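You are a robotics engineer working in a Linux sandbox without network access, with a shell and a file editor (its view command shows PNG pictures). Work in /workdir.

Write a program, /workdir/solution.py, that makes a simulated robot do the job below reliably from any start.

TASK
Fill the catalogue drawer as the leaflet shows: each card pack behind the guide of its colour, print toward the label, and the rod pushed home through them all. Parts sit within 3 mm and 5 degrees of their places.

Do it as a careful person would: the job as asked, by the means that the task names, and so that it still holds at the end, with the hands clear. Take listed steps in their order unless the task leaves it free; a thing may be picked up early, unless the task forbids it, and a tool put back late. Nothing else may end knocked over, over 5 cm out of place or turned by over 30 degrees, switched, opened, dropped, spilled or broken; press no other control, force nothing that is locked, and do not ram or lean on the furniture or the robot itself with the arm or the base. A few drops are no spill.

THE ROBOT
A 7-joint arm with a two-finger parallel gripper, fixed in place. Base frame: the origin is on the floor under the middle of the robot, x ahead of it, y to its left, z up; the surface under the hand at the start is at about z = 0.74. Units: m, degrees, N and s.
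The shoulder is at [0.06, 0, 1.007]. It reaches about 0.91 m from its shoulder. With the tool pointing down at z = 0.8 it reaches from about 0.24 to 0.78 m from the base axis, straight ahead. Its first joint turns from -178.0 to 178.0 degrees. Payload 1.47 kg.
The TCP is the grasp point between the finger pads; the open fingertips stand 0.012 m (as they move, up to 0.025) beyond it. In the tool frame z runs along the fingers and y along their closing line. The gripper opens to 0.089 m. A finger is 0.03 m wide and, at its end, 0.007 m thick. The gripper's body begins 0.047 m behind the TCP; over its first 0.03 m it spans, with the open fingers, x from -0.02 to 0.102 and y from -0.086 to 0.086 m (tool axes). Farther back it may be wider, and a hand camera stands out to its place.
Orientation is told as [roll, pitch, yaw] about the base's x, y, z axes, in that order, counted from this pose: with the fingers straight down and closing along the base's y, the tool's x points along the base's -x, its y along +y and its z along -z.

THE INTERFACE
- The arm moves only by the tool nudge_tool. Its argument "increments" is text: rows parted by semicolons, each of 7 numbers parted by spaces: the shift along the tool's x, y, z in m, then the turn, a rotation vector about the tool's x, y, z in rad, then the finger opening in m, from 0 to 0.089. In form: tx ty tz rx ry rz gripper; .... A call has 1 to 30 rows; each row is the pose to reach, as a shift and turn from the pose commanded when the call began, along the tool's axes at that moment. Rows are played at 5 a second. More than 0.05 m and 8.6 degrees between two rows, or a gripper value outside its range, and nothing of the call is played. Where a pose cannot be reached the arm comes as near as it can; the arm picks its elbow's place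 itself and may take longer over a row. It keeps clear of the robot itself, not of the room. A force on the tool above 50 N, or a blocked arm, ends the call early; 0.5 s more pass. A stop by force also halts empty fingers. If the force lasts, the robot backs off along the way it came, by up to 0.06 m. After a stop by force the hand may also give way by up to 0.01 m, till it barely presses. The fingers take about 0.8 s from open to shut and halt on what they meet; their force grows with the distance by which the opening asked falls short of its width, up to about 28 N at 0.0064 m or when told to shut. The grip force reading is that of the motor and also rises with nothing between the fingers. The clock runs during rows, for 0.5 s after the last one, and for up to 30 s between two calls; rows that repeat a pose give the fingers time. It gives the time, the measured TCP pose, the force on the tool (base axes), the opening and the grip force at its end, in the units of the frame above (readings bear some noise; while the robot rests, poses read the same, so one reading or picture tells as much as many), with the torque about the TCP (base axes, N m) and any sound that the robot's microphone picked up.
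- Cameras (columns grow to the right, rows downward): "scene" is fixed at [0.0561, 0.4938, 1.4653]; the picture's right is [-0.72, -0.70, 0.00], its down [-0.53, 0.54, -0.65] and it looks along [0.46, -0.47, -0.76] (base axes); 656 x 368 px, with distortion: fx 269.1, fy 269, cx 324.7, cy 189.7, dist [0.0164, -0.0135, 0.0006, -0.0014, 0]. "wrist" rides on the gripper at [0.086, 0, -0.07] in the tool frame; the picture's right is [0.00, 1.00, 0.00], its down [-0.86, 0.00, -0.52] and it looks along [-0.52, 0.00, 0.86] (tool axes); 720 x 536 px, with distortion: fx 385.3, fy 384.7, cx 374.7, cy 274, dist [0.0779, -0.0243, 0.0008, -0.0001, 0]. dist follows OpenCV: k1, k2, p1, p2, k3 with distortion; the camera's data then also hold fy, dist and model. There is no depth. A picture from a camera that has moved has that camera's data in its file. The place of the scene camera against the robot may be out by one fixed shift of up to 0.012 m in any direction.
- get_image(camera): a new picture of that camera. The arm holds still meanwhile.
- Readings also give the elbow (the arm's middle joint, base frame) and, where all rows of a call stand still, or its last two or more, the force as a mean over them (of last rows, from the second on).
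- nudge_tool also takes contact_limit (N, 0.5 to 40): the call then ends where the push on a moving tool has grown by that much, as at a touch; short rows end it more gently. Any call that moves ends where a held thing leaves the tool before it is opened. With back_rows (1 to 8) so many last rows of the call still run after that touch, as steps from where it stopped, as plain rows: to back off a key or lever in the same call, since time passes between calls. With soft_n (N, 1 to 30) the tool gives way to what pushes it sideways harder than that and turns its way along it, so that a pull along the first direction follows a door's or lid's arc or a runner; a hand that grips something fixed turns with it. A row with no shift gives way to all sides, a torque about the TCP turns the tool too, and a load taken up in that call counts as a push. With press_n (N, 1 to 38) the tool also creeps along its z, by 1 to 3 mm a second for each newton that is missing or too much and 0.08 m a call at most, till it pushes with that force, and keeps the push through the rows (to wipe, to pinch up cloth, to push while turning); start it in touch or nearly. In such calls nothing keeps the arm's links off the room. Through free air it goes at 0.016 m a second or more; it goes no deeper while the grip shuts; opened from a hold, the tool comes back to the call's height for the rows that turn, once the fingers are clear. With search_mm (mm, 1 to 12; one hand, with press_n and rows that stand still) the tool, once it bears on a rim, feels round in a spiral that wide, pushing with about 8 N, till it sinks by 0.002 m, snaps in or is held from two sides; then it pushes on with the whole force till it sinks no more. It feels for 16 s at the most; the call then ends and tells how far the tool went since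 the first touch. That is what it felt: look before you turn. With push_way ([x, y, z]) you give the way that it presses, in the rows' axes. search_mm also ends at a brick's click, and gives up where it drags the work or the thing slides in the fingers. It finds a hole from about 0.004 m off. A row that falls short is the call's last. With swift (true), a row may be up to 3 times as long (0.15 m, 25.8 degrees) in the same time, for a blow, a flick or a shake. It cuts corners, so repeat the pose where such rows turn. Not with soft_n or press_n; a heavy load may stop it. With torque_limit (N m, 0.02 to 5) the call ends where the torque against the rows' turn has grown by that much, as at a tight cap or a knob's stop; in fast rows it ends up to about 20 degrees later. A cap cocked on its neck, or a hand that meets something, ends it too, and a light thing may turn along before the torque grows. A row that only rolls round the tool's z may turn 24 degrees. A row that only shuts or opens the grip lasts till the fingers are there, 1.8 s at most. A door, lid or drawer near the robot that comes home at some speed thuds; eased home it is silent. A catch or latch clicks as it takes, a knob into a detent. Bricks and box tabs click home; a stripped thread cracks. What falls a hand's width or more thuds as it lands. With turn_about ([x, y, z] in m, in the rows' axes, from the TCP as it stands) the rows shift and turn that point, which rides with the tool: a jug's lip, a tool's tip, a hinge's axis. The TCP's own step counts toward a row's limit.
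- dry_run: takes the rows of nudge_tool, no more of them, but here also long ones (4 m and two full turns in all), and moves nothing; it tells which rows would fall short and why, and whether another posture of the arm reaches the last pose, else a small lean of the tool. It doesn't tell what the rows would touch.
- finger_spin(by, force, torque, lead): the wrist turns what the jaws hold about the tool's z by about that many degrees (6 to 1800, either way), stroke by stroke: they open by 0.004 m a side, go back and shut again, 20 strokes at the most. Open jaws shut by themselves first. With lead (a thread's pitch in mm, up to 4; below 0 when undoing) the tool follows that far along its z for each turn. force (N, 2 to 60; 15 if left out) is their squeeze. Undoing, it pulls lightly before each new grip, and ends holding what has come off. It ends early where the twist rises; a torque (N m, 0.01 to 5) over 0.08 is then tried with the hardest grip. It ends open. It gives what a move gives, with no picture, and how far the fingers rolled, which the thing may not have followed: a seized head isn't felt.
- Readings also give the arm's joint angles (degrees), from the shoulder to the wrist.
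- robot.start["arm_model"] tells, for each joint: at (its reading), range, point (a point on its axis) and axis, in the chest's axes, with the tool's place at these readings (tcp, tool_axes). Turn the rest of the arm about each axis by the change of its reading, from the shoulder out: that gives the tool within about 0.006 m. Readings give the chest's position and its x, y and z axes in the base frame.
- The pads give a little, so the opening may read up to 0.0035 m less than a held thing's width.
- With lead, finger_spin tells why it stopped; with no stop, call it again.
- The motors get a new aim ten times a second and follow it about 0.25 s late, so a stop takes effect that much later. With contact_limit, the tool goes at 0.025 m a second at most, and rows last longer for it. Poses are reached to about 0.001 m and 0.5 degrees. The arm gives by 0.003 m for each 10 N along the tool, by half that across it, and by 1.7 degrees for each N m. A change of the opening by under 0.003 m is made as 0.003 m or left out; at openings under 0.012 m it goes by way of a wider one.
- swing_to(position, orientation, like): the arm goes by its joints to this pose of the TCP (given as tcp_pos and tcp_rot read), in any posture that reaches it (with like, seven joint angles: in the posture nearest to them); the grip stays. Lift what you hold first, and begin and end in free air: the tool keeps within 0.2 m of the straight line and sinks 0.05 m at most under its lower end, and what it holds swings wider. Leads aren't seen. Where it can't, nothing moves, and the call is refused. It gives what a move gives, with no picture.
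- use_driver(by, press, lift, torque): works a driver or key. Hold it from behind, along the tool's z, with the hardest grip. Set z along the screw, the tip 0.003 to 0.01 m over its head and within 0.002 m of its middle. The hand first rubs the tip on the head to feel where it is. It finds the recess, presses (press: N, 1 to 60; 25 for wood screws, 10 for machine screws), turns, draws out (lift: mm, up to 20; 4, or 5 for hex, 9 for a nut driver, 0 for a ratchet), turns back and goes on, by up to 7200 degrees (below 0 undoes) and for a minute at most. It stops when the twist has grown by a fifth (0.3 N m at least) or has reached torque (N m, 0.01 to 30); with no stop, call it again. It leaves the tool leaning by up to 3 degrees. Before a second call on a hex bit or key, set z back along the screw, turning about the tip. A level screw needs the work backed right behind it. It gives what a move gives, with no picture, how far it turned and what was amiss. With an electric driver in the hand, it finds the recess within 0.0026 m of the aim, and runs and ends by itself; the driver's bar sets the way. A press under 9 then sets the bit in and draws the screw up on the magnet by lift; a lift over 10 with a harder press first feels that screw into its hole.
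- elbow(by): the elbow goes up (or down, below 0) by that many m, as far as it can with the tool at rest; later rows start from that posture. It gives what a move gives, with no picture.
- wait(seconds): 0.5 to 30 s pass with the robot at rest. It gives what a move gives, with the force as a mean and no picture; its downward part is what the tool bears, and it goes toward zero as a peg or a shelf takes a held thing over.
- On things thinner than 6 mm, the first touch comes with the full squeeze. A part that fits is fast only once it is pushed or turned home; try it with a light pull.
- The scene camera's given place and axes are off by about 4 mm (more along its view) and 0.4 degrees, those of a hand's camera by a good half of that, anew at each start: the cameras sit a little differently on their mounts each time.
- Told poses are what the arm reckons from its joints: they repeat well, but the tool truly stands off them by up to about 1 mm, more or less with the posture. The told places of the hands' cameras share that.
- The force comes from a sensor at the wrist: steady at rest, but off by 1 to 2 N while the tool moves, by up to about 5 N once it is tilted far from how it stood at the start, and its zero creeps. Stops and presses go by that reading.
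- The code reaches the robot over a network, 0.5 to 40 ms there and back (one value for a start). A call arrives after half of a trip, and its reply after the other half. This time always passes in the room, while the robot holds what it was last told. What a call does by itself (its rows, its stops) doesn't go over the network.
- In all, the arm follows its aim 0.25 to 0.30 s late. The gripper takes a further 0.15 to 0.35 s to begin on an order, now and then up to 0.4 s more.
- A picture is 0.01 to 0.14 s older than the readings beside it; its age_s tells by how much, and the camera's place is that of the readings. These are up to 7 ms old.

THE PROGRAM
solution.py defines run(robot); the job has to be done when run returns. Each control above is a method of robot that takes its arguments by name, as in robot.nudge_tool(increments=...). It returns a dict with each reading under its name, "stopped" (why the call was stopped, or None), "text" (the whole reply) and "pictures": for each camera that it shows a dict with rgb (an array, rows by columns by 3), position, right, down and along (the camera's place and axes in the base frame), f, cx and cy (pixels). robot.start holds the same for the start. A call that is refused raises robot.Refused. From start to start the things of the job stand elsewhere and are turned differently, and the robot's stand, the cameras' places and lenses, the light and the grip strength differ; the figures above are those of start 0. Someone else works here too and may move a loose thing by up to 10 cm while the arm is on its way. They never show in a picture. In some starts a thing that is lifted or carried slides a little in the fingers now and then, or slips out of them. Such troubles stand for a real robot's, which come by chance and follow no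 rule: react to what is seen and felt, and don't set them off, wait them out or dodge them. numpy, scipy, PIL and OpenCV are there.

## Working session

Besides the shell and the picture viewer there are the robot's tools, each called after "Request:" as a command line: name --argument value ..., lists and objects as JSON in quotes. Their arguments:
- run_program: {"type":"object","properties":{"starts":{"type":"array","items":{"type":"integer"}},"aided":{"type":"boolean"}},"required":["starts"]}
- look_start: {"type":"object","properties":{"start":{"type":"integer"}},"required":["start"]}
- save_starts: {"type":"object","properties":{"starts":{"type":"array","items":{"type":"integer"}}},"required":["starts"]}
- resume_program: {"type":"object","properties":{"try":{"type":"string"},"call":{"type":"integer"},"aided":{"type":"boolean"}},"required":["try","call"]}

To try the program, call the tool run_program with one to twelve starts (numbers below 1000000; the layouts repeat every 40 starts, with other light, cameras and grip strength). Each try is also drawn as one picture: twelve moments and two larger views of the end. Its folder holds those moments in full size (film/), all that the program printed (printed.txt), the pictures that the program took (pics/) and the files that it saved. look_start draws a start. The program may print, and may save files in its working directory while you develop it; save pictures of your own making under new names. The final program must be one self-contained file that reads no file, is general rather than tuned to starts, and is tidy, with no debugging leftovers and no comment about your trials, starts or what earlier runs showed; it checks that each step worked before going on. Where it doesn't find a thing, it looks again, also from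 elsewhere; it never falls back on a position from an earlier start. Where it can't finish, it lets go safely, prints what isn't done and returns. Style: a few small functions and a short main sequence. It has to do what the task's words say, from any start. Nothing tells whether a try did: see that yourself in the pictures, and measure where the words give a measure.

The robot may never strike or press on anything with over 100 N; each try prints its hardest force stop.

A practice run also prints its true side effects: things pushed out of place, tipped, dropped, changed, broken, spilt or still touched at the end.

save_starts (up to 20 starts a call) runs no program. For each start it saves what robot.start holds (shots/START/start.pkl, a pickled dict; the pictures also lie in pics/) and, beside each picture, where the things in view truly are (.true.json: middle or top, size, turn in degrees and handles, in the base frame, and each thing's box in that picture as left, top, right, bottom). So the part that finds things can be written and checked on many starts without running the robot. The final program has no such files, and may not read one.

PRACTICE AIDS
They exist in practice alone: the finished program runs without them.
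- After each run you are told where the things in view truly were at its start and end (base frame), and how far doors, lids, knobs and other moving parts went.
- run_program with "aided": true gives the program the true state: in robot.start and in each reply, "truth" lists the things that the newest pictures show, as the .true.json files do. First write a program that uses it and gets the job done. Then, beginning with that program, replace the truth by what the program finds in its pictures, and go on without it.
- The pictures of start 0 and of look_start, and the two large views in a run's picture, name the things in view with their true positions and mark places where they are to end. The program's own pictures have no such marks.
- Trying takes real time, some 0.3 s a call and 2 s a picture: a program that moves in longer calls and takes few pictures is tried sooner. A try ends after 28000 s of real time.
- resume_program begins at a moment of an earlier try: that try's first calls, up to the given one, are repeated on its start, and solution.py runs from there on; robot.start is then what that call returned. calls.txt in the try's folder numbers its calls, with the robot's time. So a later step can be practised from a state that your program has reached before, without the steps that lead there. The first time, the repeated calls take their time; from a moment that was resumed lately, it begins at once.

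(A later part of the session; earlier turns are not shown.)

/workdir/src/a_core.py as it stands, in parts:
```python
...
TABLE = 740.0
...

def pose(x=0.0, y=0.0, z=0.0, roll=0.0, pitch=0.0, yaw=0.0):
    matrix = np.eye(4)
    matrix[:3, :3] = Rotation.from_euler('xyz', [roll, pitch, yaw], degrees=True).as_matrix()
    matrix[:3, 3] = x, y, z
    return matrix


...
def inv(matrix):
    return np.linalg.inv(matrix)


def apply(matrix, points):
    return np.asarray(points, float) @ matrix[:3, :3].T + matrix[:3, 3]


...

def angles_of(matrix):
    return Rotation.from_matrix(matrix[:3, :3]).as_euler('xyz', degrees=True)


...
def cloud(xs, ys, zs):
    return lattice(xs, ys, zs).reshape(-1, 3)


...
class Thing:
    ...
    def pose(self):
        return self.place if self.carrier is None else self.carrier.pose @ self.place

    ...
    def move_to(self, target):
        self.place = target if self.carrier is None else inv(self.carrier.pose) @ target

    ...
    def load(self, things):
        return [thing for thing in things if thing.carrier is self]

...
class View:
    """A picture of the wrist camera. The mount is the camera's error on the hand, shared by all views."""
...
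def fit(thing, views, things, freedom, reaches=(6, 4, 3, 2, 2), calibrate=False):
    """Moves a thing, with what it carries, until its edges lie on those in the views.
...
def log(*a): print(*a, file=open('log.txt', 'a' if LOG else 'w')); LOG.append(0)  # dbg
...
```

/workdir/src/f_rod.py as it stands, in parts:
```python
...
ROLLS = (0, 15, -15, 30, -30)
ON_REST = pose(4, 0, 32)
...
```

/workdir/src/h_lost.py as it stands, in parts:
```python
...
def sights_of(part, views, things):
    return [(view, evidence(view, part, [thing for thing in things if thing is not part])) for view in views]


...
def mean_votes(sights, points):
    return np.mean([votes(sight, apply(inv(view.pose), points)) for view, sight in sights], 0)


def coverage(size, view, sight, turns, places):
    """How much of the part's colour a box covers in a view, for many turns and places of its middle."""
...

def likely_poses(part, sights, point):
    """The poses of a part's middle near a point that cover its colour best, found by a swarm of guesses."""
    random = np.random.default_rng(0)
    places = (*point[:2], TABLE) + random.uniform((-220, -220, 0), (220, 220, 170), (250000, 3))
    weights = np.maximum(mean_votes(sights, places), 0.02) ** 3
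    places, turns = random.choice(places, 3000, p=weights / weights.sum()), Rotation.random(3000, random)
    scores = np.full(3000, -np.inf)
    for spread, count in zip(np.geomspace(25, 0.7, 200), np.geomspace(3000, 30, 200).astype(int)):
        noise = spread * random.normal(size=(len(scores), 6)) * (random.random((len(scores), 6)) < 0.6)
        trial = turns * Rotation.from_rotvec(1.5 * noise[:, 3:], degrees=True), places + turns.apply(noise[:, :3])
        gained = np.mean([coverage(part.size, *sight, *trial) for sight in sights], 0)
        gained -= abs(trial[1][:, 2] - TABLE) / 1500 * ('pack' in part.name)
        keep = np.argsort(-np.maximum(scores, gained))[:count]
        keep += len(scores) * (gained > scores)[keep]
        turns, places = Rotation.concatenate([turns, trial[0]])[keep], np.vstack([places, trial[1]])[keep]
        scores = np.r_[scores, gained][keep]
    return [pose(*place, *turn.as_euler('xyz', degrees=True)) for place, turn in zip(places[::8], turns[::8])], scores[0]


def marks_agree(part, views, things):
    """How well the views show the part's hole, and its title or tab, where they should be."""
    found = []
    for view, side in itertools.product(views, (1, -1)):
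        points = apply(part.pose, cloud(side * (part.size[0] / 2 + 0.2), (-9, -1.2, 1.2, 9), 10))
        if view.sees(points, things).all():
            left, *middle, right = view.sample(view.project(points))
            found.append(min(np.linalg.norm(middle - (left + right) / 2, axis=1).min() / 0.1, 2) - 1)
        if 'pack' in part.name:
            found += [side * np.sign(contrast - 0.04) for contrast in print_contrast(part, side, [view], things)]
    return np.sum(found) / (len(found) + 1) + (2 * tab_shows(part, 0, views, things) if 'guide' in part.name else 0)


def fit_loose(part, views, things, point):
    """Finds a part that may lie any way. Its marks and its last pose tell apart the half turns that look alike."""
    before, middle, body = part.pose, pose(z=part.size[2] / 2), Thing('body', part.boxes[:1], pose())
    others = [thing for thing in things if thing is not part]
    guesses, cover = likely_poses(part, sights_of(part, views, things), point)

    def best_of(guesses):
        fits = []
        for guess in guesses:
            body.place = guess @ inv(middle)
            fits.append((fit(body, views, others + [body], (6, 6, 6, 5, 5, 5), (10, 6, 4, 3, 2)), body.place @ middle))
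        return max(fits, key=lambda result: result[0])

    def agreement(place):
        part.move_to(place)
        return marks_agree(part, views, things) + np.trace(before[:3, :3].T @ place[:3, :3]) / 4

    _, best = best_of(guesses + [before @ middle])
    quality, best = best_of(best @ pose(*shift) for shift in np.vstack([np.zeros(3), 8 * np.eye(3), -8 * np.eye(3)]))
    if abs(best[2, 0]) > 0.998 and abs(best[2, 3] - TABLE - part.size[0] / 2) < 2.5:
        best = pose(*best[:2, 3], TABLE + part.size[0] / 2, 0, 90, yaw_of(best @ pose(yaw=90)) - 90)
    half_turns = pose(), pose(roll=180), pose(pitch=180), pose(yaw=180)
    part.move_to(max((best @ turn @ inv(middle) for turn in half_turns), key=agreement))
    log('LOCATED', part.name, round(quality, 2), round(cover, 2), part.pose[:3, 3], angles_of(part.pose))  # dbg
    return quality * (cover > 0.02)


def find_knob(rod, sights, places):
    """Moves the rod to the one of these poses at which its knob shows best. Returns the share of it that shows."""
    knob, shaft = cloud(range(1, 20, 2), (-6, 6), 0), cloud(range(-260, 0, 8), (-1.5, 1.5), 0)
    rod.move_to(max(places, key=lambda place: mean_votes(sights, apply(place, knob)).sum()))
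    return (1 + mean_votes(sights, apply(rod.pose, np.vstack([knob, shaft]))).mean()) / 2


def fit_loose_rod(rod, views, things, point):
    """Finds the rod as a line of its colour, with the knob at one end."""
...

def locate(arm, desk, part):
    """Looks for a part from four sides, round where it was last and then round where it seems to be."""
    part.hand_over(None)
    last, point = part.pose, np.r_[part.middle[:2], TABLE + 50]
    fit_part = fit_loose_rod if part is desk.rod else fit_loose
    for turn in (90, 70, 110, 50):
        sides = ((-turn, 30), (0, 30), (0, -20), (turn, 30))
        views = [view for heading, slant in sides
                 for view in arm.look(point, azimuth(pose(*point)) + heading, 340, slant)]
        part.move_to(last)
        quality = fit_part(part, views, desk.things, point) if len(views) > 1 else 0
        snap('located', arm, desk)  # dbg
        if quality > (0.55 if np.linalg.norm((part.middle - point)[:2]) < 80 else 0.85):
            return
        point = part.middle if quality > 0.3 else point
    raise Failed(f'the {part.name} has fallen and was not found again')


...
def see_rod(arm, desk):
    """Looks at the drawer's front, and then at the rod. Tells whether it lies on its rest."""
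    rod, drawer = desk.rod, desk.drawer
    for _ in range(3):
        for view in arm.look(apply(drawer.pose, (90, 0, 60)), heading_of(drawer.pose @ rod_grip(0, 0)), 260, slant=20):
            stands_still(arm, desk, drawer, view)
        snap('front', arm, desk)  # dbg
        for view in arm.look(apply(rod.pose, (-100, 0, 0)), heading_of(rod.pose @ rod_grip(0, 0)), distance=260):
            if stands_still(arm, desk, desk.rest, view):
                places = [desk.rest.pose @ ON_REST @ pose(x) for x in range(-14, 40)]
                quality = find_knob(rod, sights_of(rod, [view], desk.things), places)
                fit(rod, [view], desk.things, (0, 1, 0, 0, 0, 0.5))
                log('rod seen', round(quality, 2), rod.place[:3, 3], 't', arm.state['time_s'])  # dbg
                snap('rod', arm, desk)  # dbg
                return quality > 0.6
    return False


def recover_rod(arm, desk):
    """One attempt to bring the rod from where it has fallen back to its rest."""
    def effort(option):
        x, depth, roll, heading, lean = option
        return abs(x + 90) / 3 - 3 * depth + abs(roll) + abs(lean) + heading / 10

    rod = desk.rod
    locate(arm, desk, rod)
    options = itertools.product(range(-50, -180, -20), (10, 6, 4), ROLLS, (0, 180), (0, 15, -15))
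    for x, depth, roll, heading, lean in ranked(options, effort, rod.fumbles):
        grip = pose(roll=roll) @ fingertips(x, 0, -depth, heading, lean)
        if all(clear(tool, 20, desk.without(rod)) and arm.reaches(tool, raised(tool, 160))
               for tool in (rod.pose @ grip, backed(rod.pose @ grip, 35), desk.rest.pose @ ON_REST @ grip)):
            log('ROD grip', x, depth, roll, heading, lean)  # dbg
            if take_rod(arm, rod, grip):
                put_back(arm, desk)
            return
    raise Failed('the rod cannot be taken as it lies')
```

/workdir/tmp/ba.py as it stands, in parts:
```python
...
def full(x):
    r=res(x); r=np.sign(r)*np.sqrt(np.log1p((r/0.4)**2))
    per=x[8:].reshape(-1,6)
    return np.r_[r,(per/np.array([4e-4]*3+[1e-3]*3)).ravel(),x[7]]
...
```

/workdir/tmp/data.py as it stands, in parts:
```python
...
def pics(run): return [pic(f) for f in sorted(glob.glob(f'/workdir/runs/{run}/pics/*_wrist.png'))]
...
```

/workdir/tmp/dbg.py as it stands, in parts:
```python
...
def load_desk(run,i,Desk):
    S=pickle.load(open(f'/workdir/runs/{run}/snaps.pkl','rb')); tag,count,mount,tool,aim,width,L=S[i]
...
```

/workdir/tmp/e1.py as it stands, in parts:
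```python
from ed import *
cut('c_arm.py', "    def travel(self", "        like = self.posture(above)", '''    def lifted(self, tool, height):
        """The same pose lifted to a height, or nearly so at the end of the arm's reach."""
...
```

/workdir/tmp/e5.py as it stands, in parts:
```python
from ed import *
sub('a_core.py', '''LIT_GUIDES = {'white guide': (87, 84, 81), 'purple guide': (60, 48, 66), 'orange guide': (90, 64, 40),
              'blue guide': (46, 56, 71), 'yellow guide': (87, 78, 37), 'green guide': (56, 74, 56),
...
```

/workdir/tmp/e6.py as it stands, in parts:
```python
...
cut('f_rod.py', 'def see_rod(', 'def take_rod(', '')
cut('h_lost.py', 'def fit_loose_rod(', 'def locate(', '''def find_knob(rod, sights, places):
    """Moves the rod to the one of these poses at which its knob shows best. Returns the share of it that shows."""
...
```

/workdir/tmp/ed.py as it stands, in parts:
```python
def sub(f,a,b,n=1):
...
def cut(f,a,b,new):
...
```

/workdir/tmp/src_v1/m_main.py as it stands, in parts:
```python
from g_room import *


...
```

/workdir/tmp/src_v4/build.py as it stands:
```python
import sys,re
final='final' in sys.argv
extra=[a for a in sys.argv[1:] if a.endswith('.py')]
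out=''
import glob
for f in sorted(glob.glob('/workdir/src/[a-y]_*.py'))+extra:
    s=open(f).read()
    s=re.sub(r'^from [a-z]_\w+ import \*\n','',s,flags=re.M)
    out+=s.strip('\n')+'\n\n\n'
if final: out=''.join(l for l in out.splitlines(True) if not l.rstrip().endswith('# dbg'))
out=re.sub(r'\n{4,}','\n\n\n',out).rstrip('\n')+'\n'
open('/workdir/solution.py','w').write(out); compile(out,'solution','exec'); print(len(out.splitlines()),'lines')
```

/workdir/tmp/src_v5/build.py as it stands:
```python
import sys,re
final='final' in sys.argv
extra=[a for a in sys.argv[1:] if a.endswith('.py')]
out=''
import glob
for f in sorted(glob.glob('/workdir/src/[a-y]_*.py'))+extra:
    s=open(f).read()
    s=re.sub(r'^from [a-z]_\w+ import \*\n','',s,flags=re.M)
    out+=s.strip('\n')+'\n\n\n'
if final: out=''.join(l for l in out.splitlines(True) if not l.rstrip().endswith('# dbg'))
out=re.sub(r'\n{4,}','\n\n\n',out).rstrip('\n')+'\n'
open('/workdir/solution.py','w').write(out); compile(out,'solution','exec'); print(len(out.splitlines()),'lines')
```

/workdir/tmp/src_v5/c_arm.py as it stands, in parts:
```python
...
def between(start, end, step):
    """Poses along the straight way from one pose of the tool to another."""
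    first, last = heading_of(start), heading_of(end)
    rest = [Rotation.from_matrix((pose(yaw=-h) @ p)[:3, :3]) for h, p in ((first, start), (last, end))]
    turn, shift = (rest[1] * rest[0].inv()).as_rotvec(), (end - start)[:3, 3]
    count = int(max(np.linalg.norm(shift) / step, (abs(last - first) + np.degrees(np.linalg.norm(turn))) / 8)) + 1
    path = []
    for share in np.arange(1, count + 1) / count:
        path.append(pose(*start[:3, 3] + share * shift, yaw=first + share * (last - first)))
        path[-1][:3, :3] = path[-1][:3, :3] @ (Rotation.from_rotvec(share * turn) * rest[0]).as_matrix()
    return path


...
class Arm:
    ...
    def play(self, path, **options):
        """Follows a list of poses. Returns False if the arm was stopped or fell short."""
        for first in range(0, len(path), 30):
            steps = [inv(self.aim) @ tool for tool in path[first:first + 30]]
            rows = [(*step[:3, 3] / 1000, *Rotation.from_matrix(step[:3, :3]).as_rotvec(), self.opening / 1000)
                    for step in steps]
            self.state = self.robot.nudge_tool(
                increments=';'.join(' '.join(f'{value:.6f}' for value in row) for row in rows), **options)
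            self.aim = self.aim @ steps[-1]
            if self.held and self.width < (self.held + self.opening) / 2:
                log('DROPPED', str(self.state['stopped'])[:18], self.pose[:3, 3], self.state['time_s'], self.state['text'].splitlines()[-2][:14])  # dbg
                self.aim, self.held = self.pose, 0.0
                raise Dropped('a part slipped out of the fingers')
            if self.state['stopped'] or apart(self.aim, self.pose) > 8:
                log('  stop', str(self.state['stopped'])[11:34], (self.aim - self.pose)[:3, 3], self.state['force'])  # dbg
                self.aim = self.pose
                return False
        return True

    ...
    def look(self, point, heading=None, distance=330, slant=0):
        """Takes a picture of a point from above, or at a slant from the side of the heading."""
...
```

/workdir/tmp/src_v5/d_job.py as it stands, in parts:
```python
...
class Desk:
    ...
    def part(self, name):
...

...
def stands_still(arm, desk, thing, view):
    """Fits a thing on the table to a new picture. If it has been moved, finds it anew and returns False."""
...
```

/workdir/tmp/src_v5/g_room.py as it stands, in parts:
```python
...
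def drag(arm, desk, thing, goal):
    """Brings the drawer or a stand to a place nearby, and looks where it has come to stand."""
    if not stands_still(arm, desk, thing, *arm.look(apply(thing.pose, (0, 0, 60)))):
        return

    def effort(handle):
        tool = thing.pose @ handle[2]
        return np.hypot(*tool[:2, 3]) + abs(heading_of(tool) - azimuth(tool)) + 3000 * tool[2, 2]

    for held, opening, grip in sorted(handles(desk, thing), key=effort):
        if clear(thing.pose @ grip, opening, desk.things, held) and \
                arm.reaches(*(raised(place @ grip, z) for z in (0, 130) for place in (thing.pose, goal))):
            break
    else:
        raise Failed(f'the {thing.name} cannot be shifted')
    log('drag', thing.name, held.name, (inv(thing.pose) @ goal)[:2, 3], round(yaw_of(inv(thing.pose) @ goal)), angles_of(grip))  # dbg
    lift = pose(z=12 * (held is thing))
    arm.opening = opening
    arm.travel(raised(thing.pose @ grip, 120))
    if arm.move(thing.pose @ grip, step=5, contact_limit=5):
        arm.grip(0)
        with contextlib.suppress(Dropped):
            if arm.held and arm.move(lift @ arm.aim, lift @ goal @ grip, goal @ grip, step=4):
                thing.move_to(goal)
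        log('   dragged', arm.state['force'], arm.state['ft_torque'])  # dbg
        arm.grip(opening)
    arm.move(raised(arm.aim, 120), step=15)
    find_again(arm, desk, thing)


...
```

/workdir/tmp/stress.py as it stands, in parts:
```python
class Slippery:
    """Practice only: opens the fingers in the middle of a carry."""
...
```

View /workdir/tmp/a4.png

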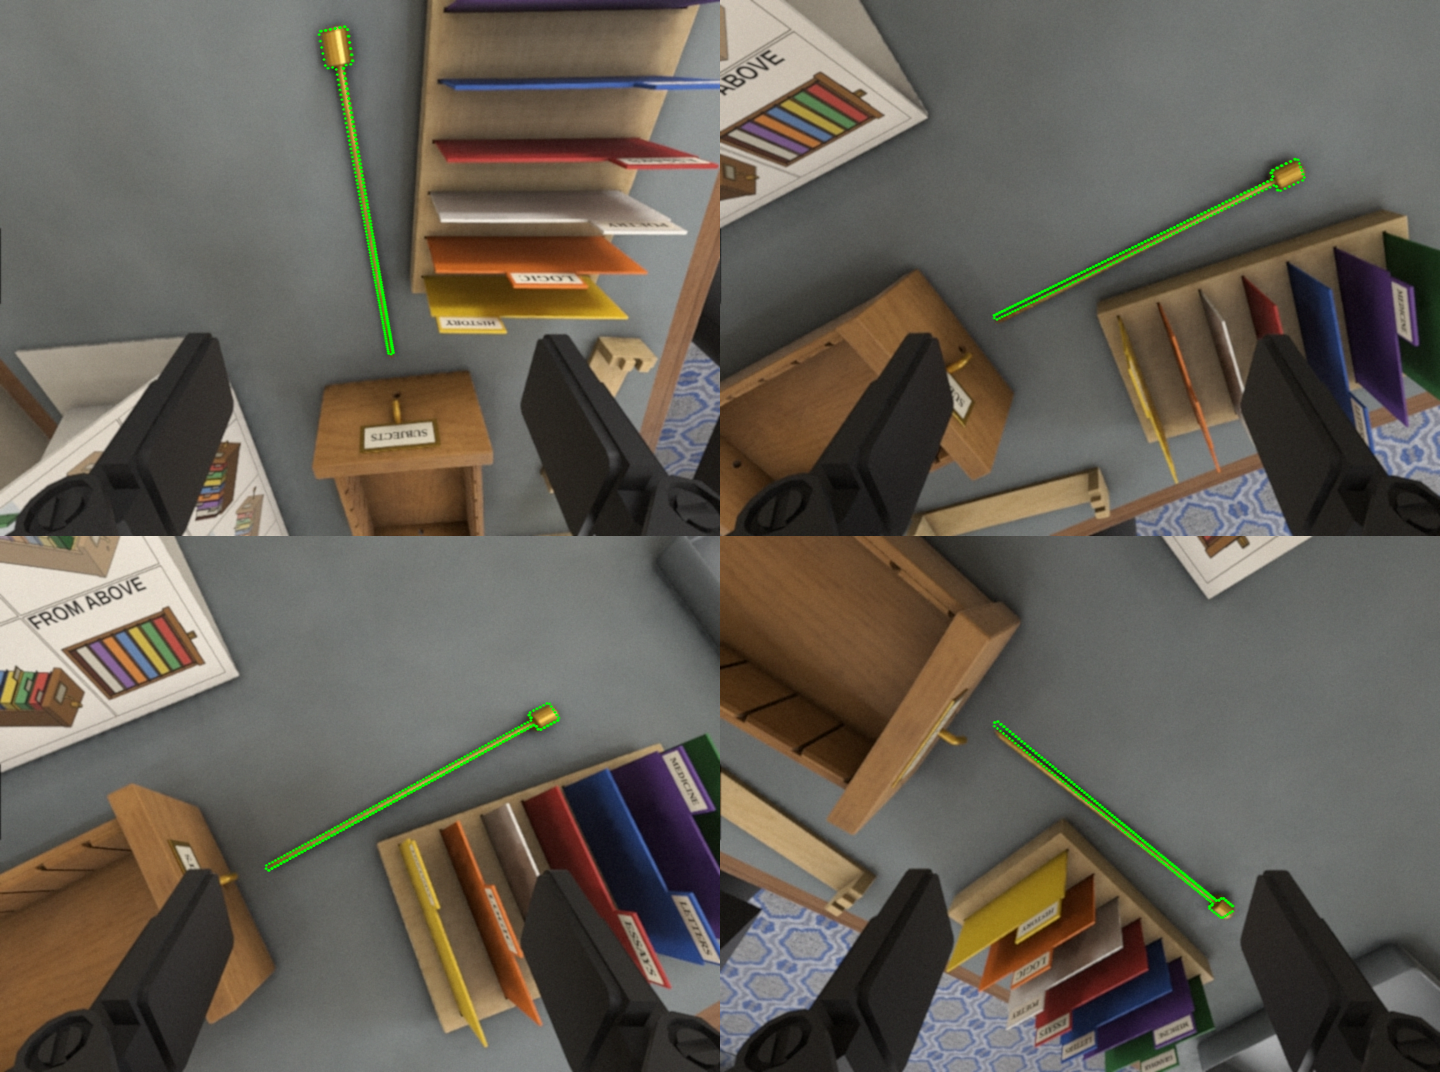

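```bash
cd /workdir/tmp && cat > t60.py <<'E'
from dbg import *
from m_main import *
import m_main, h_lost, time
h_lost.log=lambda *a: None
import glob
for run in sys.argv[1:]:
    P=pics(run); S=pickle.load(open(f'/workdir/runs/{run}/snaps.pkl','rb')); C=pickle.load(open(f'/workdir/runs/{run}/colours.pkl','rb'))
    for i,s in enumerate(S):
        if s[0]!='located': continue
        desk,tag,count,mount,tool,width=load_desk(run,i,Desk)
        if desk.rod.carrier is not None: continue
        for t in desk.things: t.colour=C.get(t.name)
        views=[View(P[c],mount,width) for c in range(count-3,count+1)]
        old=desk.rod.pose; t0=time.time()
        v=views[1]; point=v.pose[:3,3]+v.pose[:3,2]*340
        q=fit_loose_rod(desk.rod,views,desk.things,point)
        print(run,i,'old',old[:3,3].round(),angles_of(old)[1:].round(1),'new',round(q,2),desk.rod.pose[:3,3].round(1),angles_of(desk.rod.pose)[1:].round(1),'tip z',apply(desk.rod.pose,(-272,0,0))[2].round(1),round(time.time()-t0,1))
E
python t60.py 038_start4 038_start217 038_start18 038_start209
```

```text
038_start4 3 old [ 572. -475.  750.] [ -1.5 -89.8] new 0.52 [ 573.6 -526.6  736.7] [  4.2 -89. ] tip z 756.7 2.5
038_start4 4 old [ 574. -449.  728.] [  6.9 -88.7] new 0.68 [ 571.1 -476.4  746.8] [ -0.4 -89.9] tip z 744.7 2.6
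038_start4 5 old [ 572. -475.  751.] [ -4.1 -90. ] new 0.8 [ 571.7 -475.3  750.1] [ -1.5 -89.7] tip z 743.0 2.6
038_start217 2 old [ 552. -319.  751.] [ -1.3 -88.2] new 0.57 [ 552.5 -321.5  739.9] [  5.5 -87.4] tip z 766.0 2.5
038_start217 3 old [ 551. -310.  739.] [  5.  -87.9] new 0.59 [ 551.9 -318.3  745.9] [ -1.3 -88.3] tip z 739.9 2.6
038_start217 4 old [ 555. -339.  739.] [  5.6 -86.2] new 0.66 [ 551.5 -319.   747.1] [  0.5 -88.1] tip z 749.7 2.6
038_start217 5 old [ 552. -318.  750.] [ -2.  -88.4] new 0.53 [547.6 -98.5 762.2] [-5.2 90.6] tip z 737.5 2.5
038_start18 5 old [512. -20. 748.] [ -0.7 -27.2] new 0.55 [543.6 -37.  755.9] [ -4.4 -27.8] tip z 734.8 2.6
038_start18 9 old [522. -58. 750.] [ -1.  -37.1] new 0.6 [520.2 -57.8 747.5] [ -1.2 -37.3] tip z 741.7 2.6
038_start18 12 old [ 481. -146.  750.] [ -0.4 -55.8] new 0.65 [ 480.2 -144.9  752.1] [ -3.  -55.9] tip z 738.0 2.7
038_start18 15 old [352.  20. 738.] [  5.6 164.8] new 0.54 [537.7 -32.7 750.2] [ -1.8 -16.2] tip z 741.9 2.9
038_start18 16 old [499. -21. 751.] [ -2.7 -15.9] new 0.53 [563.3 -39.5 750.7] [ -1.7 -16. ] tip z 742.8 2.6
038_start18 17 old [498. -20. 753.] [ -3.6 -15.8] new 0.59 [547.1 -34.4 752.6] [ -2.5 -15.9] tip z 740.8 2.5
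038_start18 18 old [499. -21. 751.] [ -3.9 -15.2] new 0.54 [544.2 -34.5 749.2] [ -1.4 -16.2] tip z 742.3 2.6
038_start209 3 old [ 512. -378.  749.] [  -1.3 -102.1] new 0.5 [575.8 -89.9 723.3] [ 8.5 77.2] tip z 763.7 2.6
038_start209 6 old [ 507. -404.  736.] [   3.9 -102. ] new 0.62 [ 511.9 -375.6  747.9] [  -3.8 -101.5] tip z 729.9 2.6
038_start209 7 old [ 513. -375.  753.] [  -2.1 -102.1] new 0.57 [ 508.4 -375.   740.5] [   3.1 -104. ] tip z 755.3 2.6
038_start209 8 old [ 485. -427.  735.] [   4.4 -104.9] new 0.79 [ 502.1 -372.9  752.2] [  -2.  -103.5] tip z 742.8 2.5
038_start209 9 old [ 501. -373.  747.] [  -0.6 -103.8] new 0.72 [ 501.  -374.8  747.4] [  -0.7 -103.7] tip z 743.8 2.5
038_start209 12 old [ 515. -383.  749.] [  -0.4 -102.4] new 0.5 [ 506.9 -417.9  736.2] [   5.7 -102.1] tip z 763.0 2.6
038_start209 15 old [ 535. -374.  765.] [  -7.7 -101.3] new 0.7 [ 530.5 -392.2  747.2] [   0.  -101.5] tip z 747.3 2.6
038_start209 16 old [ 514. -444.  732.] [   5.9 -103.5] new 0.62 [ 531.5 -389.3  754.5] [  -2.9 -101.4] tip z 740.7 2.6
038_start209 17 old [592. -88. 745.] [-0.3 78.8] new 0.8 [ 531.  -389.9  749.6] [  -1.5 -101.6] tip z 742.5 2.6
038_start209 18 old [ 527. -393.  739.] [   1.3 -102.3] new 0.7 [ 526.4 -390.8  741.4] [   0.8 -102.6] tip z 745.3 2.7
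```

```bash
cd /workdir/tmp && cat > t61.py <<'E'
from dbg import *
from m_main import *
run=sys.argv[1]; i=int(sys.argv[2])
P=pics(run); C=pickle.load(open(f'/workdir/runs/{run}/colours.pkl','rb'))
desk,tag,count,mount,tool,width=load_desk(run,i,Desk)
for t in desk.things: t.colour=C.get(t.name)
views=[View(P[c],mount,width) for c in range(count-3,count+1)]
ims=[]
for v,(d,vote) in sights_of(desk.rod,views,desk.things)[::3]:
    e=cv2.resize(np.uint8(np.clip((vote.T+1)*127,0,255)),(720,536),interpolation=cv2.INTER_NEAREST)
    ims.append(np.hstack([v.lens['rgb'][:,:,::-1],np.dstack([e]*3)]))
cv2.imwrite('a.png',np.vstack(ims))
E
python t61.py 038_start209 12
```

```text
(no output)
```

View /workdir/tmp/a.png

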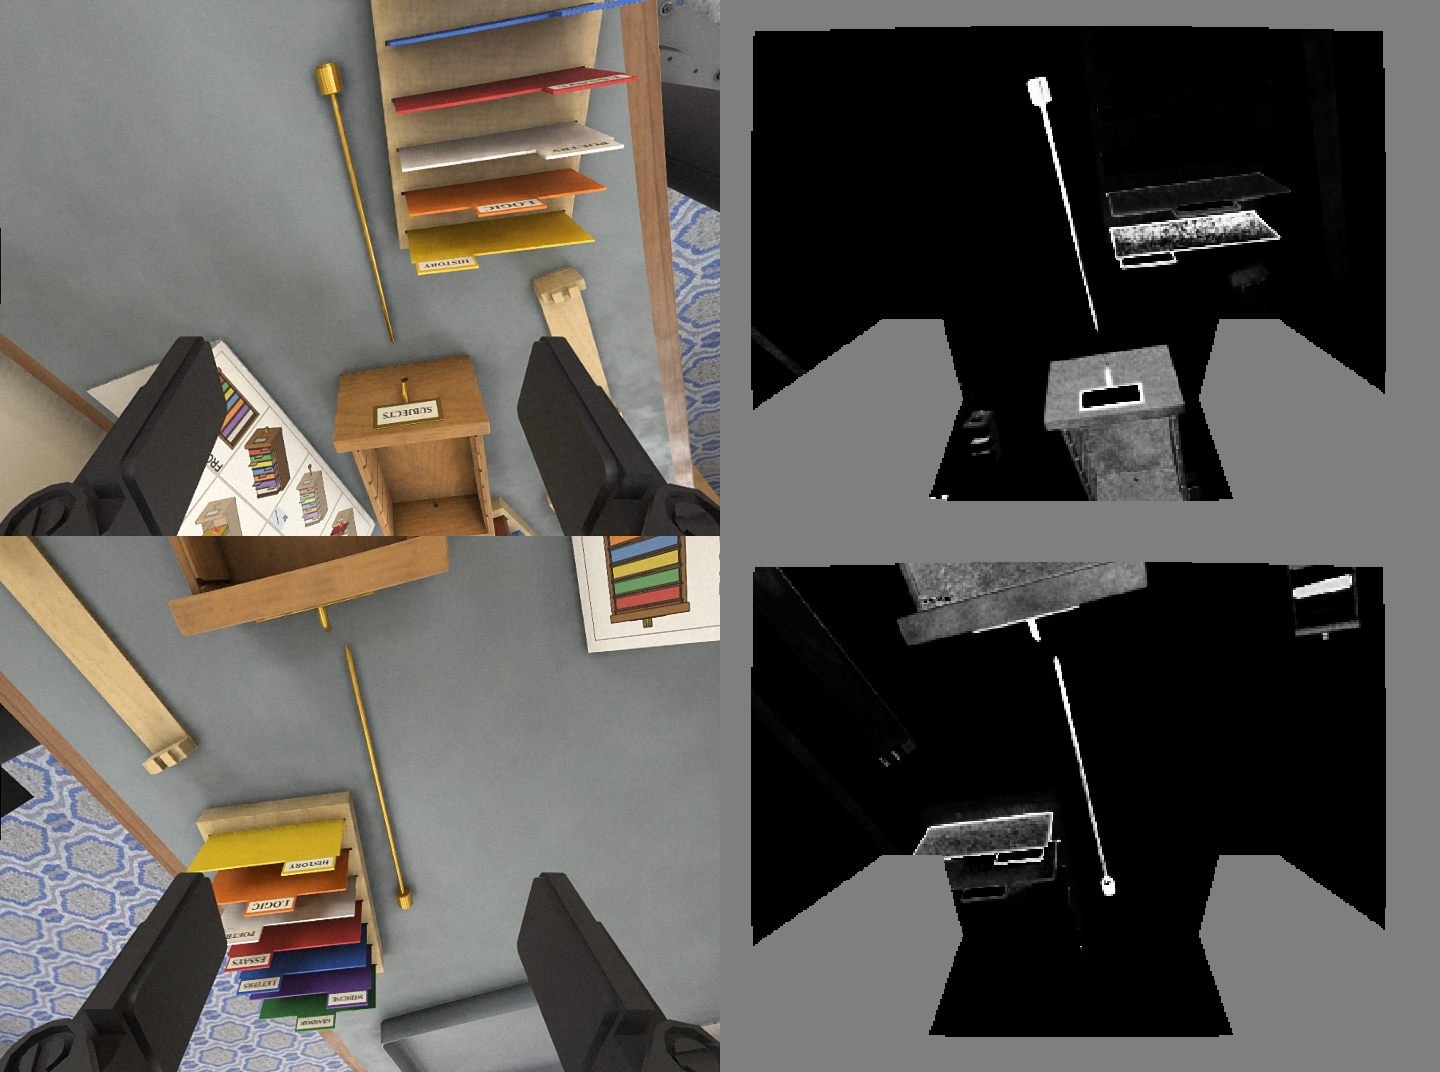

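```bash
cd /workdir/src && cat ../tmp/ed.py && PYTHONPATH=/workdir/tmp python - <<'E'
from ed import *
f='h_lost.py'
s=open(f).read()
a=s.index('def likely_poses'); b=s.index('def marks_agree')
s=s[:a]+'''def likely_poses(sights, point, score):
    """The poses near a point that score best, found by a swarm of guesses that start where the colour shows."""
    random = np.random.default_rng(0)
    places = (*point[:2], TABLE) + random.uniform((-220, -220, 0), (220, 220, 170), (250000, 3))
    weights = np.maximum(mean_votes(sights, places), 0.02) ** 3
    places, turns = random.choice(places, 3000, p=weights / weights.sum()), Rotation.random(3000, random)
    scores = np.full(3000, -np.inf)
    for spread, count in zip(np.geomspace(25, 0.7, 200), np.geomspace(3000, 30, 200).astype(int)):
        noise = spread * random.normal(size=(len(scores), 6)) * (random.random((len(scores), 6)) < 0.6)
        trial = turns * Rotation.from_rotvec(1.5 * noise[:, 3:], degrees=True), places + turns.apply(noise[:, :3])
        gained = score(*trial)
        keep = np.argsort(-np.maximum(scores, gained))[:count]
        keep += len(scores) * (gained > scores)[keep]
        turns, places = Rotation.concatenate([turns, trial[0]])[keep], np.vstack([places, trial[1]])[keep]
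        scores = np.r_[scores, gained][keep]
    return [pose(*place) @ turned(turn) for place, turn in zip(places[::8], turns[::8])], scores[0]


'''+s[b:]
s=s.replace('''    guesses, cover = likely_poses(part, sights_of(part, views, things), point)

''','''    sights = sights_of(part, views, things)

    def score(turns, places):
        height = abs(places[:, 2] - TABLE) / 1500 * ('pack' in part.name)
        return np.mean([coverage(part.size, *sight, turns, places) for sight in sights], 0) - height

''')
s=s.replace('''    _, best = best_of(guesses + [before @ middle])
''','''    guesses, cover = likely_poses(sights, point, score)
    _, best = best_of(guesses + [before @ middle])
''')
a=s.index('def find_knob'); b=s.index('def locate')
s=s[:a]+'''def rod_shows(sights, turns, places):
    """The share of the rod's knob and shaft that the views show, for many turns and places."""
    points = np.vstack([cloud((2, 10, 18), (-5, 5), (-5, 5)), cloud(range(-260, 0, 16), (-1.2, 1.2), (-1.2, 1.2))])
    return (1 + mean_votes(sights, points @ turns.as_matrix().swapaxes(-1, -2) + places[:, None]).mean(1)) / 2


def fit_loose_rod(rod, views, things, point):
    sights = sights_of(rod, views, things)
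    (best, *_), quality = likely_poses(sights, point, functools.partial(rod_shows, sights))
    rod.move_to(pose(*best[:3, 3], 0, *angles_of(best)[1:]))
    fit(rod, views, things, (0, 2, 2, 0, 1, 1), (3, 2, 2))
    log('LOCATED rod', round(quality, 2), 0, rod.pose[:3, 3], angles_of(rod.pose))  # dbg
    return quality


'''+s[b:]
s=s.replace('''                places = [desk.rest.pose @ ON_REST @ pose(x) for x in range(-14, 40)]
                quality = find_knob(rod, sights_of(rod, [view], desk.things), places)
''','''                place, shifts = desk.rest.pose @ ON_REST, cloud(range(-14, 40), 0, 0)
                shares = rod_shows(sights_of(rod, [view], desk.things), turn_of(place), apply(place, shifts))
                rod.place, quality = ON_REST @ pose(*shifts[shares.argmax()]), shares.max()
''')
open(f,'w').write(s)
sub('a_core.py','''def pose(x=0.0, y=0.0, z=0.0, roll=0.0, pitch=0.0, yaw=0.0):
    matrix = np.eye(4)
    matrix[:3, :3] = Rotation.from_euler('xyz', [roll, pitch, yaw], degrees=True).as_matrix()
    matrix[:3, 3] = x, y, z
    return matrix
''','''def placed(place, turn):
    matrix = np.eye(4)
    matrix[:3, 3], matrix[:3, :3] = place, turn.as_matrix()
    return matrix


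def pose(x=0.0, y=0.0, z=0.0, roll=0.0, pitch=0.0, yaw=0.0):
    return placed((x, y, z), Rotation.from_euler('xyz', [roll, pitch, yaw], degrees=True))
''')
sub('a_core.py','''def angles_of(matrix):
    return Rotation.from_matrix(matrix[:3, :3]).as_euler('xyz', degrees=True)
''','''def turn_of(matrix):
    return Rotation.from_matrix(matrix[:3, :3])


def angles_of(matrix):
    return turn_of(matrix).as_euler('xyz', degrees=True)
''')
sub(f,'[pose(*place) @ turned(turn) for place, turn in zip(places[::8], turns[::8])]','list(map(placed, places[::8], turns[::8]))')
sub('c_arm.py','Rotation.from_matrix((pose(yaw=-h) @ p)[:3, :3])','turn_of(pose(yaw=-h) @ p)')
sub('c_arm.py','''            rows = [(*step[:3, 3] / 1000, *Rotation.from_matrix(step[:3, :3]).as_rotvec(), self.opening / 1000)
                    for step in steps]
''','''            rows = [(*step[:3, 3] / 1000, *turn_of(step).as_rotvec(), self.opening / 1000) for step in steps]
''')
E
cd ../tmp; python t60.py 038_start4 038_start217 038_start18 038_start209 | cut -c9-
```

```text
def sub(f,a,b,n=1):
    f='/workdir/src/'+f; s=open(f).read(); assert s.count(a)>=1,(f,a); open(f,'w').write(s.replace(a,b) if n==0 else s.replace(a,b,n))
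def cut(f,a,b,new):
    f='/workdir/src/'+f; s=open(f).read(); i=s.index(a); j=s.index(b,i) if b else len(s); open(f,'w').write(s[:i]+new+s[j:])
t4 3 old [ 572. -475.  750.] [ -1.5 -89.8] new 0.75 [ 571.3 -477.7  751.7] [ -2.1 -89.8] tip z 741.6 3.0
t4 4 old [ 574. -449.  728.] [  6.9 -88.7] new 0.75 [ 571.5 -465.3  751.5] [ -2.  -89.8] tip z 741.8 3.0
t4 5 old [ 572. -475.  751.] [ -4.1 -90. ] new 0.84 [ 571.7 -476.3  751. ] [ -1.8 -89.7] tip z 742.5 3.0
t217 2 old [ 552. -319.  751.] [ -1.3 -88.2] new 0.71 [ 551.6 -318.1  749.8] [ -0.6 -88.1] tip z 747.0 2.9
t217 3 old [ 551. -310.  739.] [  5.  -87.9] new 0.7 [ 551.6 -318.3  749.8] [ -2.  -88.4] tip z 740.3 3.0
t217 4 old [ 555. -339.  739.] [  5.6 -86.2] new 0.71 [ 552.2 -321.7  742.7] [  2.5 -87.9] tip z 754.7 3.1
t217 5 old [ 552. -318.  750.] [ -2.  -88.4] new 0.61 [ 550.4 -321.6  759.1] [ -5.4 -88.9] tip z 733.7 3.0
t18 5 old [512. -20. 748.] [ -0.7 -27.2] new 0.65 [517.2 -22.3 751.4] [ -2.4 -27. ] tip z 740.1 3.0
t18 9 old [522. -58. 750.] [ -1.  -37.1] new 0.72 [521.5 -57.8 750.6] [ -3.2 -36.9] tip z 735.5 3.0
t18 12 old [ 481. -146.  750.] [ -0.4 -55.8] new 0.62 [339.1  52.2 729.8] [  6.6 125.8] tip z 761.0 3.0
t18 15 old [352.  20. 738.] [  5.6 164.8] new 0.64 [500.  -20.6 751.6] [ -6.  -14.1] tip z 723.3 3.0
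t18 16 old [499. -21. 751.] [ -2.7 -15.9] new 0.59 [506.8 -22.8 752.3] [ -6.  -15.5] tip z 723.8 3.1
t18 17 old [498. -20. 753.] [ -3.6 -15.8] new 0.72 [498.5 -21.  749.9] [ -2.2 -16.1] tip z 739.4 3.0
t18 18 old [499. -21. 751.] [ -3.9 -15.2] new 0.67 [500.1 -21.5 749.8] [ -2.3 -16.1] tip z 739.1 2.9
t209 3 old [ 512. -378.  749.] [  -1.3 -102.1] new 0.78 [ 511.6 -377.2  752.3] [  -1.8 -102.2] tip z 743.5 3.1
t209 6 old [ 507. -404.  736.] [   3.9 -102. ] new 0.67 [ 513.4 -374.3  749.8] [  -3.5 -102.3] tip z 733.2 3.0
t209 7 old [ 513. -375.  753.] [  -2.1 -102.1] new 0.65 [ 515.9 -355.6  747. ] [  -0.7 -102.4] tip z 743.8 3.1
t209 8 old [ 485. -427.  735.] [   4.4 -104.9] new 0.81 [ 501.8 -373.6  748.7] [  -1.2 -103.5] tip z 742.9 2.9
t209 9 old [ 501. -373.  747.] [  -0.6 -103.8] new 0.8 [ 502.3 -371.5  751.7] [  -2.  -103.5] tip z 742.1 3.0
t209 12 old [ 515. -383.  749.] [  -0.4 -102.4] new 0.63 [ 513.6 -388.4  750.3] [  -3.3 -102.7] tip z 734.8 3.0
t209 15 old [ 535. -374.  765.] [  -7.7 -101.3] new 0.59 [ 527.4 -405.6  743.1] [-58.3  84.8] tip z 511.7 3.0
t209 16 old [ 514. -444.  732.] [   5.9 -103.5] new 0.6 [ 569.5 -198.8  740.7] [ 4.  78.6] tip z 759.4 3.0
t209 17 old [592. -88. 745.] [-0.3 78.8] new 0.73 [ 529.8 -386.3  754.9] [  -3.2 -102.2] tip z 739.7 3.0
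t209 18 old [ 527. -393.  739.] [   1.3 -102.3] new 0.72 [ 528.6 -388.5  749.3] [  -3.1 -102.1] tip z 734.7 3.1
```

```bash
cd /workdir/src && PYTHONPATH=/workdir/tmp python - <<'E'
from ed import *
f='h_lost.py'
cut(f,'def fit_loose_rod','def locate','''def fit_loose_rod(rod, views, things, point):
    """Tries pairs of points that have the rod's colour in all views, one for its knob and one on its shaft."""
    sights, level = sights_of(rod, views, things), range(-240, 240, 3)
    places = (*point[:2], TABLE) + cloud(level, level, range(2, 130, 3))
    weights = np.maximum(mean_votes(sights, places), 0.02) ** 4
    knobs, others = np.random.default_rng(0).choice(places, (2, 20000), p=weights / weights.sum())
    x, y, z = (knobs - others).T
    turns = Rotation.from_euler('yz', np.column_stack([np.arctan2(-z, np.hypot(x, y)), np.arctan2(y, x)]))
    places = knobs - turns.apply((10, 0, 0))
    shares = rod_shows(sights, turns, places)
    best = (shares > shares.max() - 0.03) & ((turns * turns[shares.argmax()].inv()).magnitude() < 0.1)
    rod.move_to(placed(places[best].mean(0), turns[best].mean()))
    log('LOCATED rod', round(shares.max(), 2), 0, rod.pose[:3, 3], angles_of(rod.pose))  # dbg
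    return shares.max()


''')
E
cd ../tmp; python t60.py 038_start4 038_start217 038_start18 038_start209 | cut -c9- | sed 's/old.*new//'
```

```text
t4 3  0.78 [ 572.6 -476.6  748.4] [ -1.5 -89.3] tip z 741.4 1.5
t4 4  0.8 [ 572.9 -476.8  748.8] [ -1.6 -89.3] tip z 741.2 1.4
t4 5  0.83 [ 572.4 -477.2  748.5] [ -1.6 -89.3] tip z 740.7 1.3
t217 2  0.71 [ 551.8 -318.9  749. ] [ -0.4 -88.1] tip z 746.9 1.4
t217 3  0.68 [ 551.7 -319.3  749.2] [ -1.4 -88.2] tip z 742.4 1.3
t217 4  0.75 [ 551.6 -320.3  748. ] [ -0.1 -88. ] tip z 747.6 1.4
t217 5  0.7 [ 551.2 -319.5  749.7] [ -1.7 -88.4] tip z 741.4 1.3
t18 5  0.63 [513.3 -19.8 750.9] [ -4.1 -26.6] tip z 731.4 1.4
t18 9  0.71 [522.2 -58.  750.4] [ -3.4 -36.6] tip z 734.5 1.4
t18 12  0.76 [ 482.5 -148.7  749.3] [ -0.5 -55.9] tip z 746.8 1.4
t18 15  0.64 [500.7 -20.8 751. ] [ -5.1 -14.7] tip z 726.7 1.3
t18 16  0.6 [499.6 -21.2 750. ] [ -5.4 -15.6] tip z 724.3 1.4
t18 17  0.68 [500.5 -21.7 750.2] [ -3.2 -15.7] tip z 735.2 1.3
t18 18  0.64 [501.7 -21.3 751.4] [ -5.1 -15.2] tip z 727.1 1.4
t209 3  0.81 [ 512.  -377.   747.8] [  -1. -102.] tip z 742.9 1.4
t209 6  0.78 [ 511.4 -379.7  748.8] [  -1.4 -102.3] tip z 742.0 1.3
t209 7  0.81 [ 511.9 -378.4  748.8] [  -1.5 -102.1] tip z 741.6 1.4
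t209 8  0.8 [ 500.4 -376.1  747. ] [  -0.8 -103.7] tip z 743.1 1.3
t209 9  0.79 [ 501.  -375.   749.1] [  -1.8 -103.6] tip z 740.5 1.3
t209 12  0.81 [ 514.2 -382.8  747.7] [  -1.5 -102.7] tip z 740.9 1.3
t209 15  0.77 [ 529.4 -392.   748.4] [  -1.4 -101.9] tip z 741.9 1.4
t209 16  0.83 [ 529.7 -391.6  748.4] [  -1.3 -101.8] tip z 742.0 1.3
t209 17  0.81 [ 530.4 -390.1  749.1] [  -1.6 -101.6] tip z 741.3 1.3
t209 18  0.81 [ 529.4 -391.2  747.1] [  -1.3 -101.8] tip z 741.0 1.3
```

```bash
cd /workdir/tmp && python t61.py 038_start18 16
```

```text
(no output)
```

View /workdir/tmp/a.png

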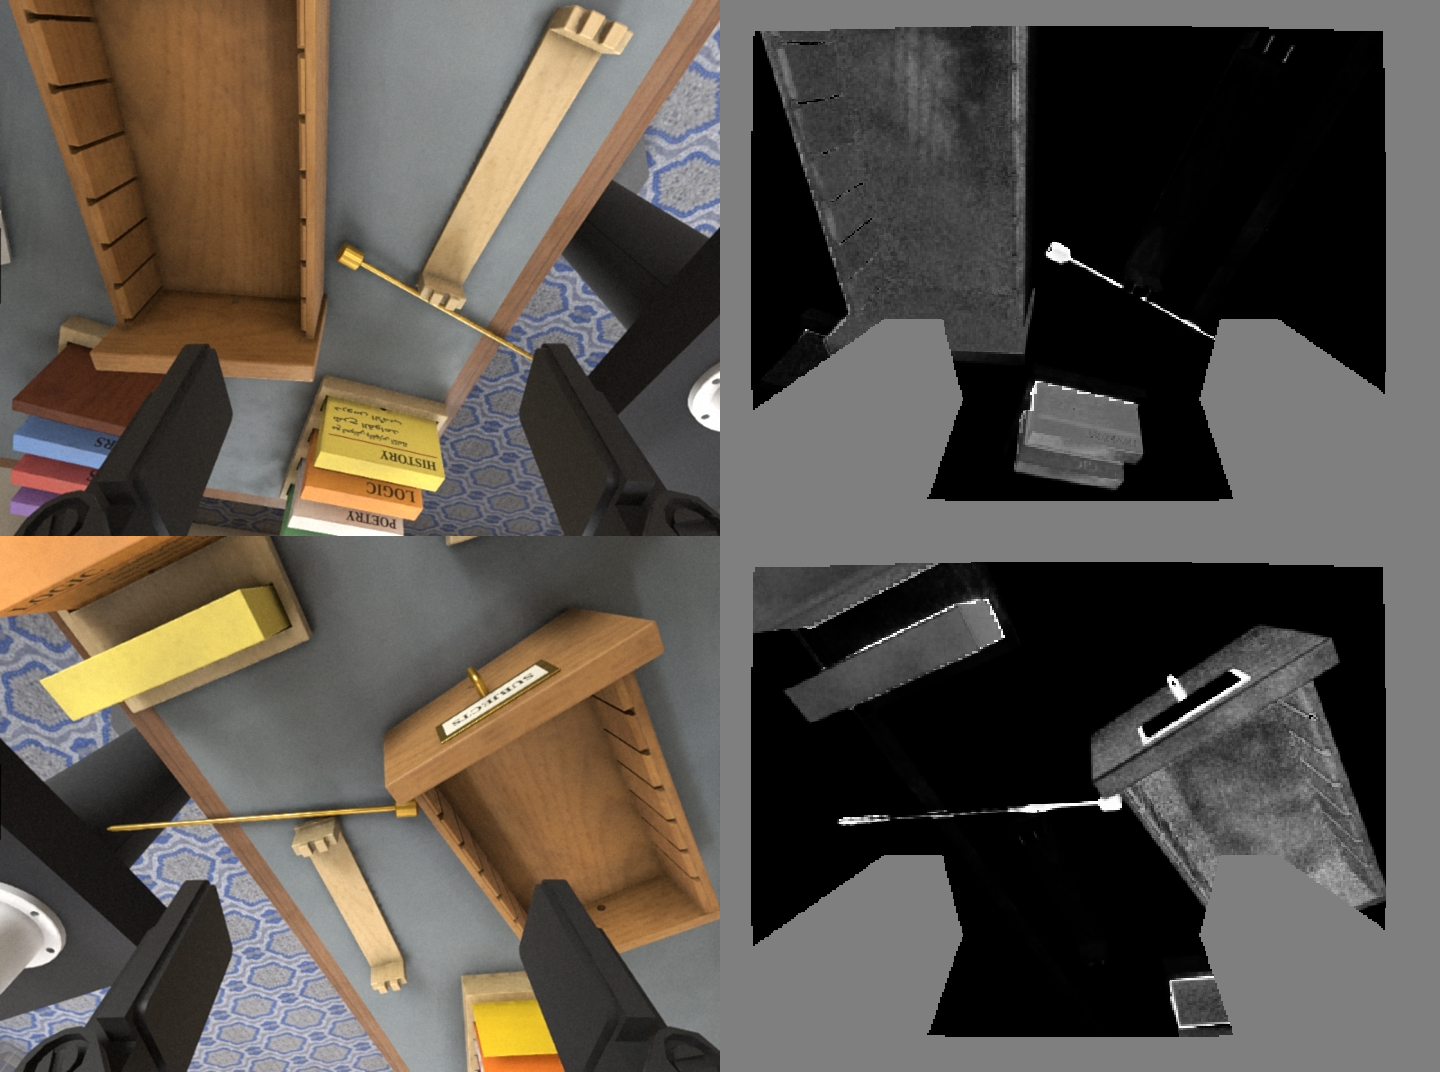

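```bash
cd /workdir/src && PYTHONPATH=/workdir/tmp python - <<'E'
from ed import *
f='h_lost.py'
sub(f,"    shares = rod_shows(sights, turns, places)\n    best","    shares = rod_shows(sights, turns, places) * ((places - turns.apply((272, 0, 0)))[:, 2] > TABLE)\n    best")
# the swarm is for boxes only again
cut(f,'def likely_poses','    random = np','''def likely_poses(part, sights, point):
    """The poses of a part's middle near a point that cover its colour best, found by a swarm of guesses."""
''')
sub(f,"        gained = score(*trial)\n","""        gained = np.mean([coverage(part.size, *sight, *trial) for sight in sights], 0)
        gained -= abs(trial[1][:, 2] - TABLE) / 1500 * ('pack' in part.name)
""")
cut(f,"    sights = sights_of(part, views, things)\n\n    def score","    def best_of","    guesses, cover = likely_poses(part, sights_of(part, views, things), point)\n\n")
sub(f,"    guesses, cover = likely_poses(sights, point, score)\n","")
sub('g_room.py','''    if not stands_still(arm, desk, thing, *arm.look(apply(thing.pose, (0, 0, 60)))):
''','''    if not all(stands_still(arm, desk, thing, view) for view in arm.look(apply(thing.pose, (0, 0, 60)))):
''')
sub(f,"options = itertools.product(range(-50, -180, -20), (10, 6, 4), ROLLS, (0, 180), (0, 15, -15))","options = itertools.product(range(-50, -200, -20), (10, 6, 4, 3), ROLLS, (0, 180), (0, 15, -15))")
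E
cd ../tmp; python t60.py 038_start217 038_start18 | cut -c9- | sed 's/old.*new//'
cat > x12.py <<'E'
_run = run
def run(robot):
    """Practice: the whole job, with forced drops of the rod."""
    robot = Slippery(robot, int(robot.start['tcp_pos'][0] * 1e4))
    real, left = globals()['take_rod'], [3]
    def forced(arm, rod, grip):
        on_rest = rod.carrier is not None
        held = real(arm, rod, grip)
        if held and on_rest and left[0]:
            left[0] -= 1; robot.left = int(robot.rng.integers(0, 13)); log('FORCED rod', robot.left)
        return held
    globals()['take_rod'] = forced
    _run(robot)
E
cd ../src; python build.py ../tmp/stress.py ../tmp/x12.py
```

```text
t217 2  0.71 [ 551.8 -318.2  748.3] [  0.2 -88. ] tip z 749.4 1.6
t217 3  0.68 [ 551.7 -319.3  749. ] [ -0.9 -88.2] tip z 744.6 1.6
t217 4  0.75 [ 551.6 -320.3  748. ] [ -0.1 -88. ] tip z 747.6 1.5
t217 5  0.7 [ 551.2 -320.   749.3] [ -0.9 -88.4] tip z 744.9 1.5
t18 5  0.62 [352.5  60.6 742.3] [  1.9 153.3] tip z 751.1 1.6
t18 9  0.67 [522.  -58.8 747.6] [ -1.1 -37. ] tip z 742.6 1.4
t18 12  0.76 [ 482.5 -148.7  749.3] [ -0.5 -55.9] tip z 746.8 1.4
t18 15  0.59 [501.6 -21.5 748.6] [ -1.4 -15.5] tip z 742.1 1.3
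t18 16  0.57 [498.  -21.4 749.5] [ -1.7 -15.9] tip z 741.5 1.5
t18 17  0.67 [503.2 -22.2 748.4] [ -1.4 -15.7] tip z 741.6 1.4
t18 18  0.6 [350.7  19.6 742.3] [  1.9 164.9] tip z 751.5 1.5
1579 lines
```

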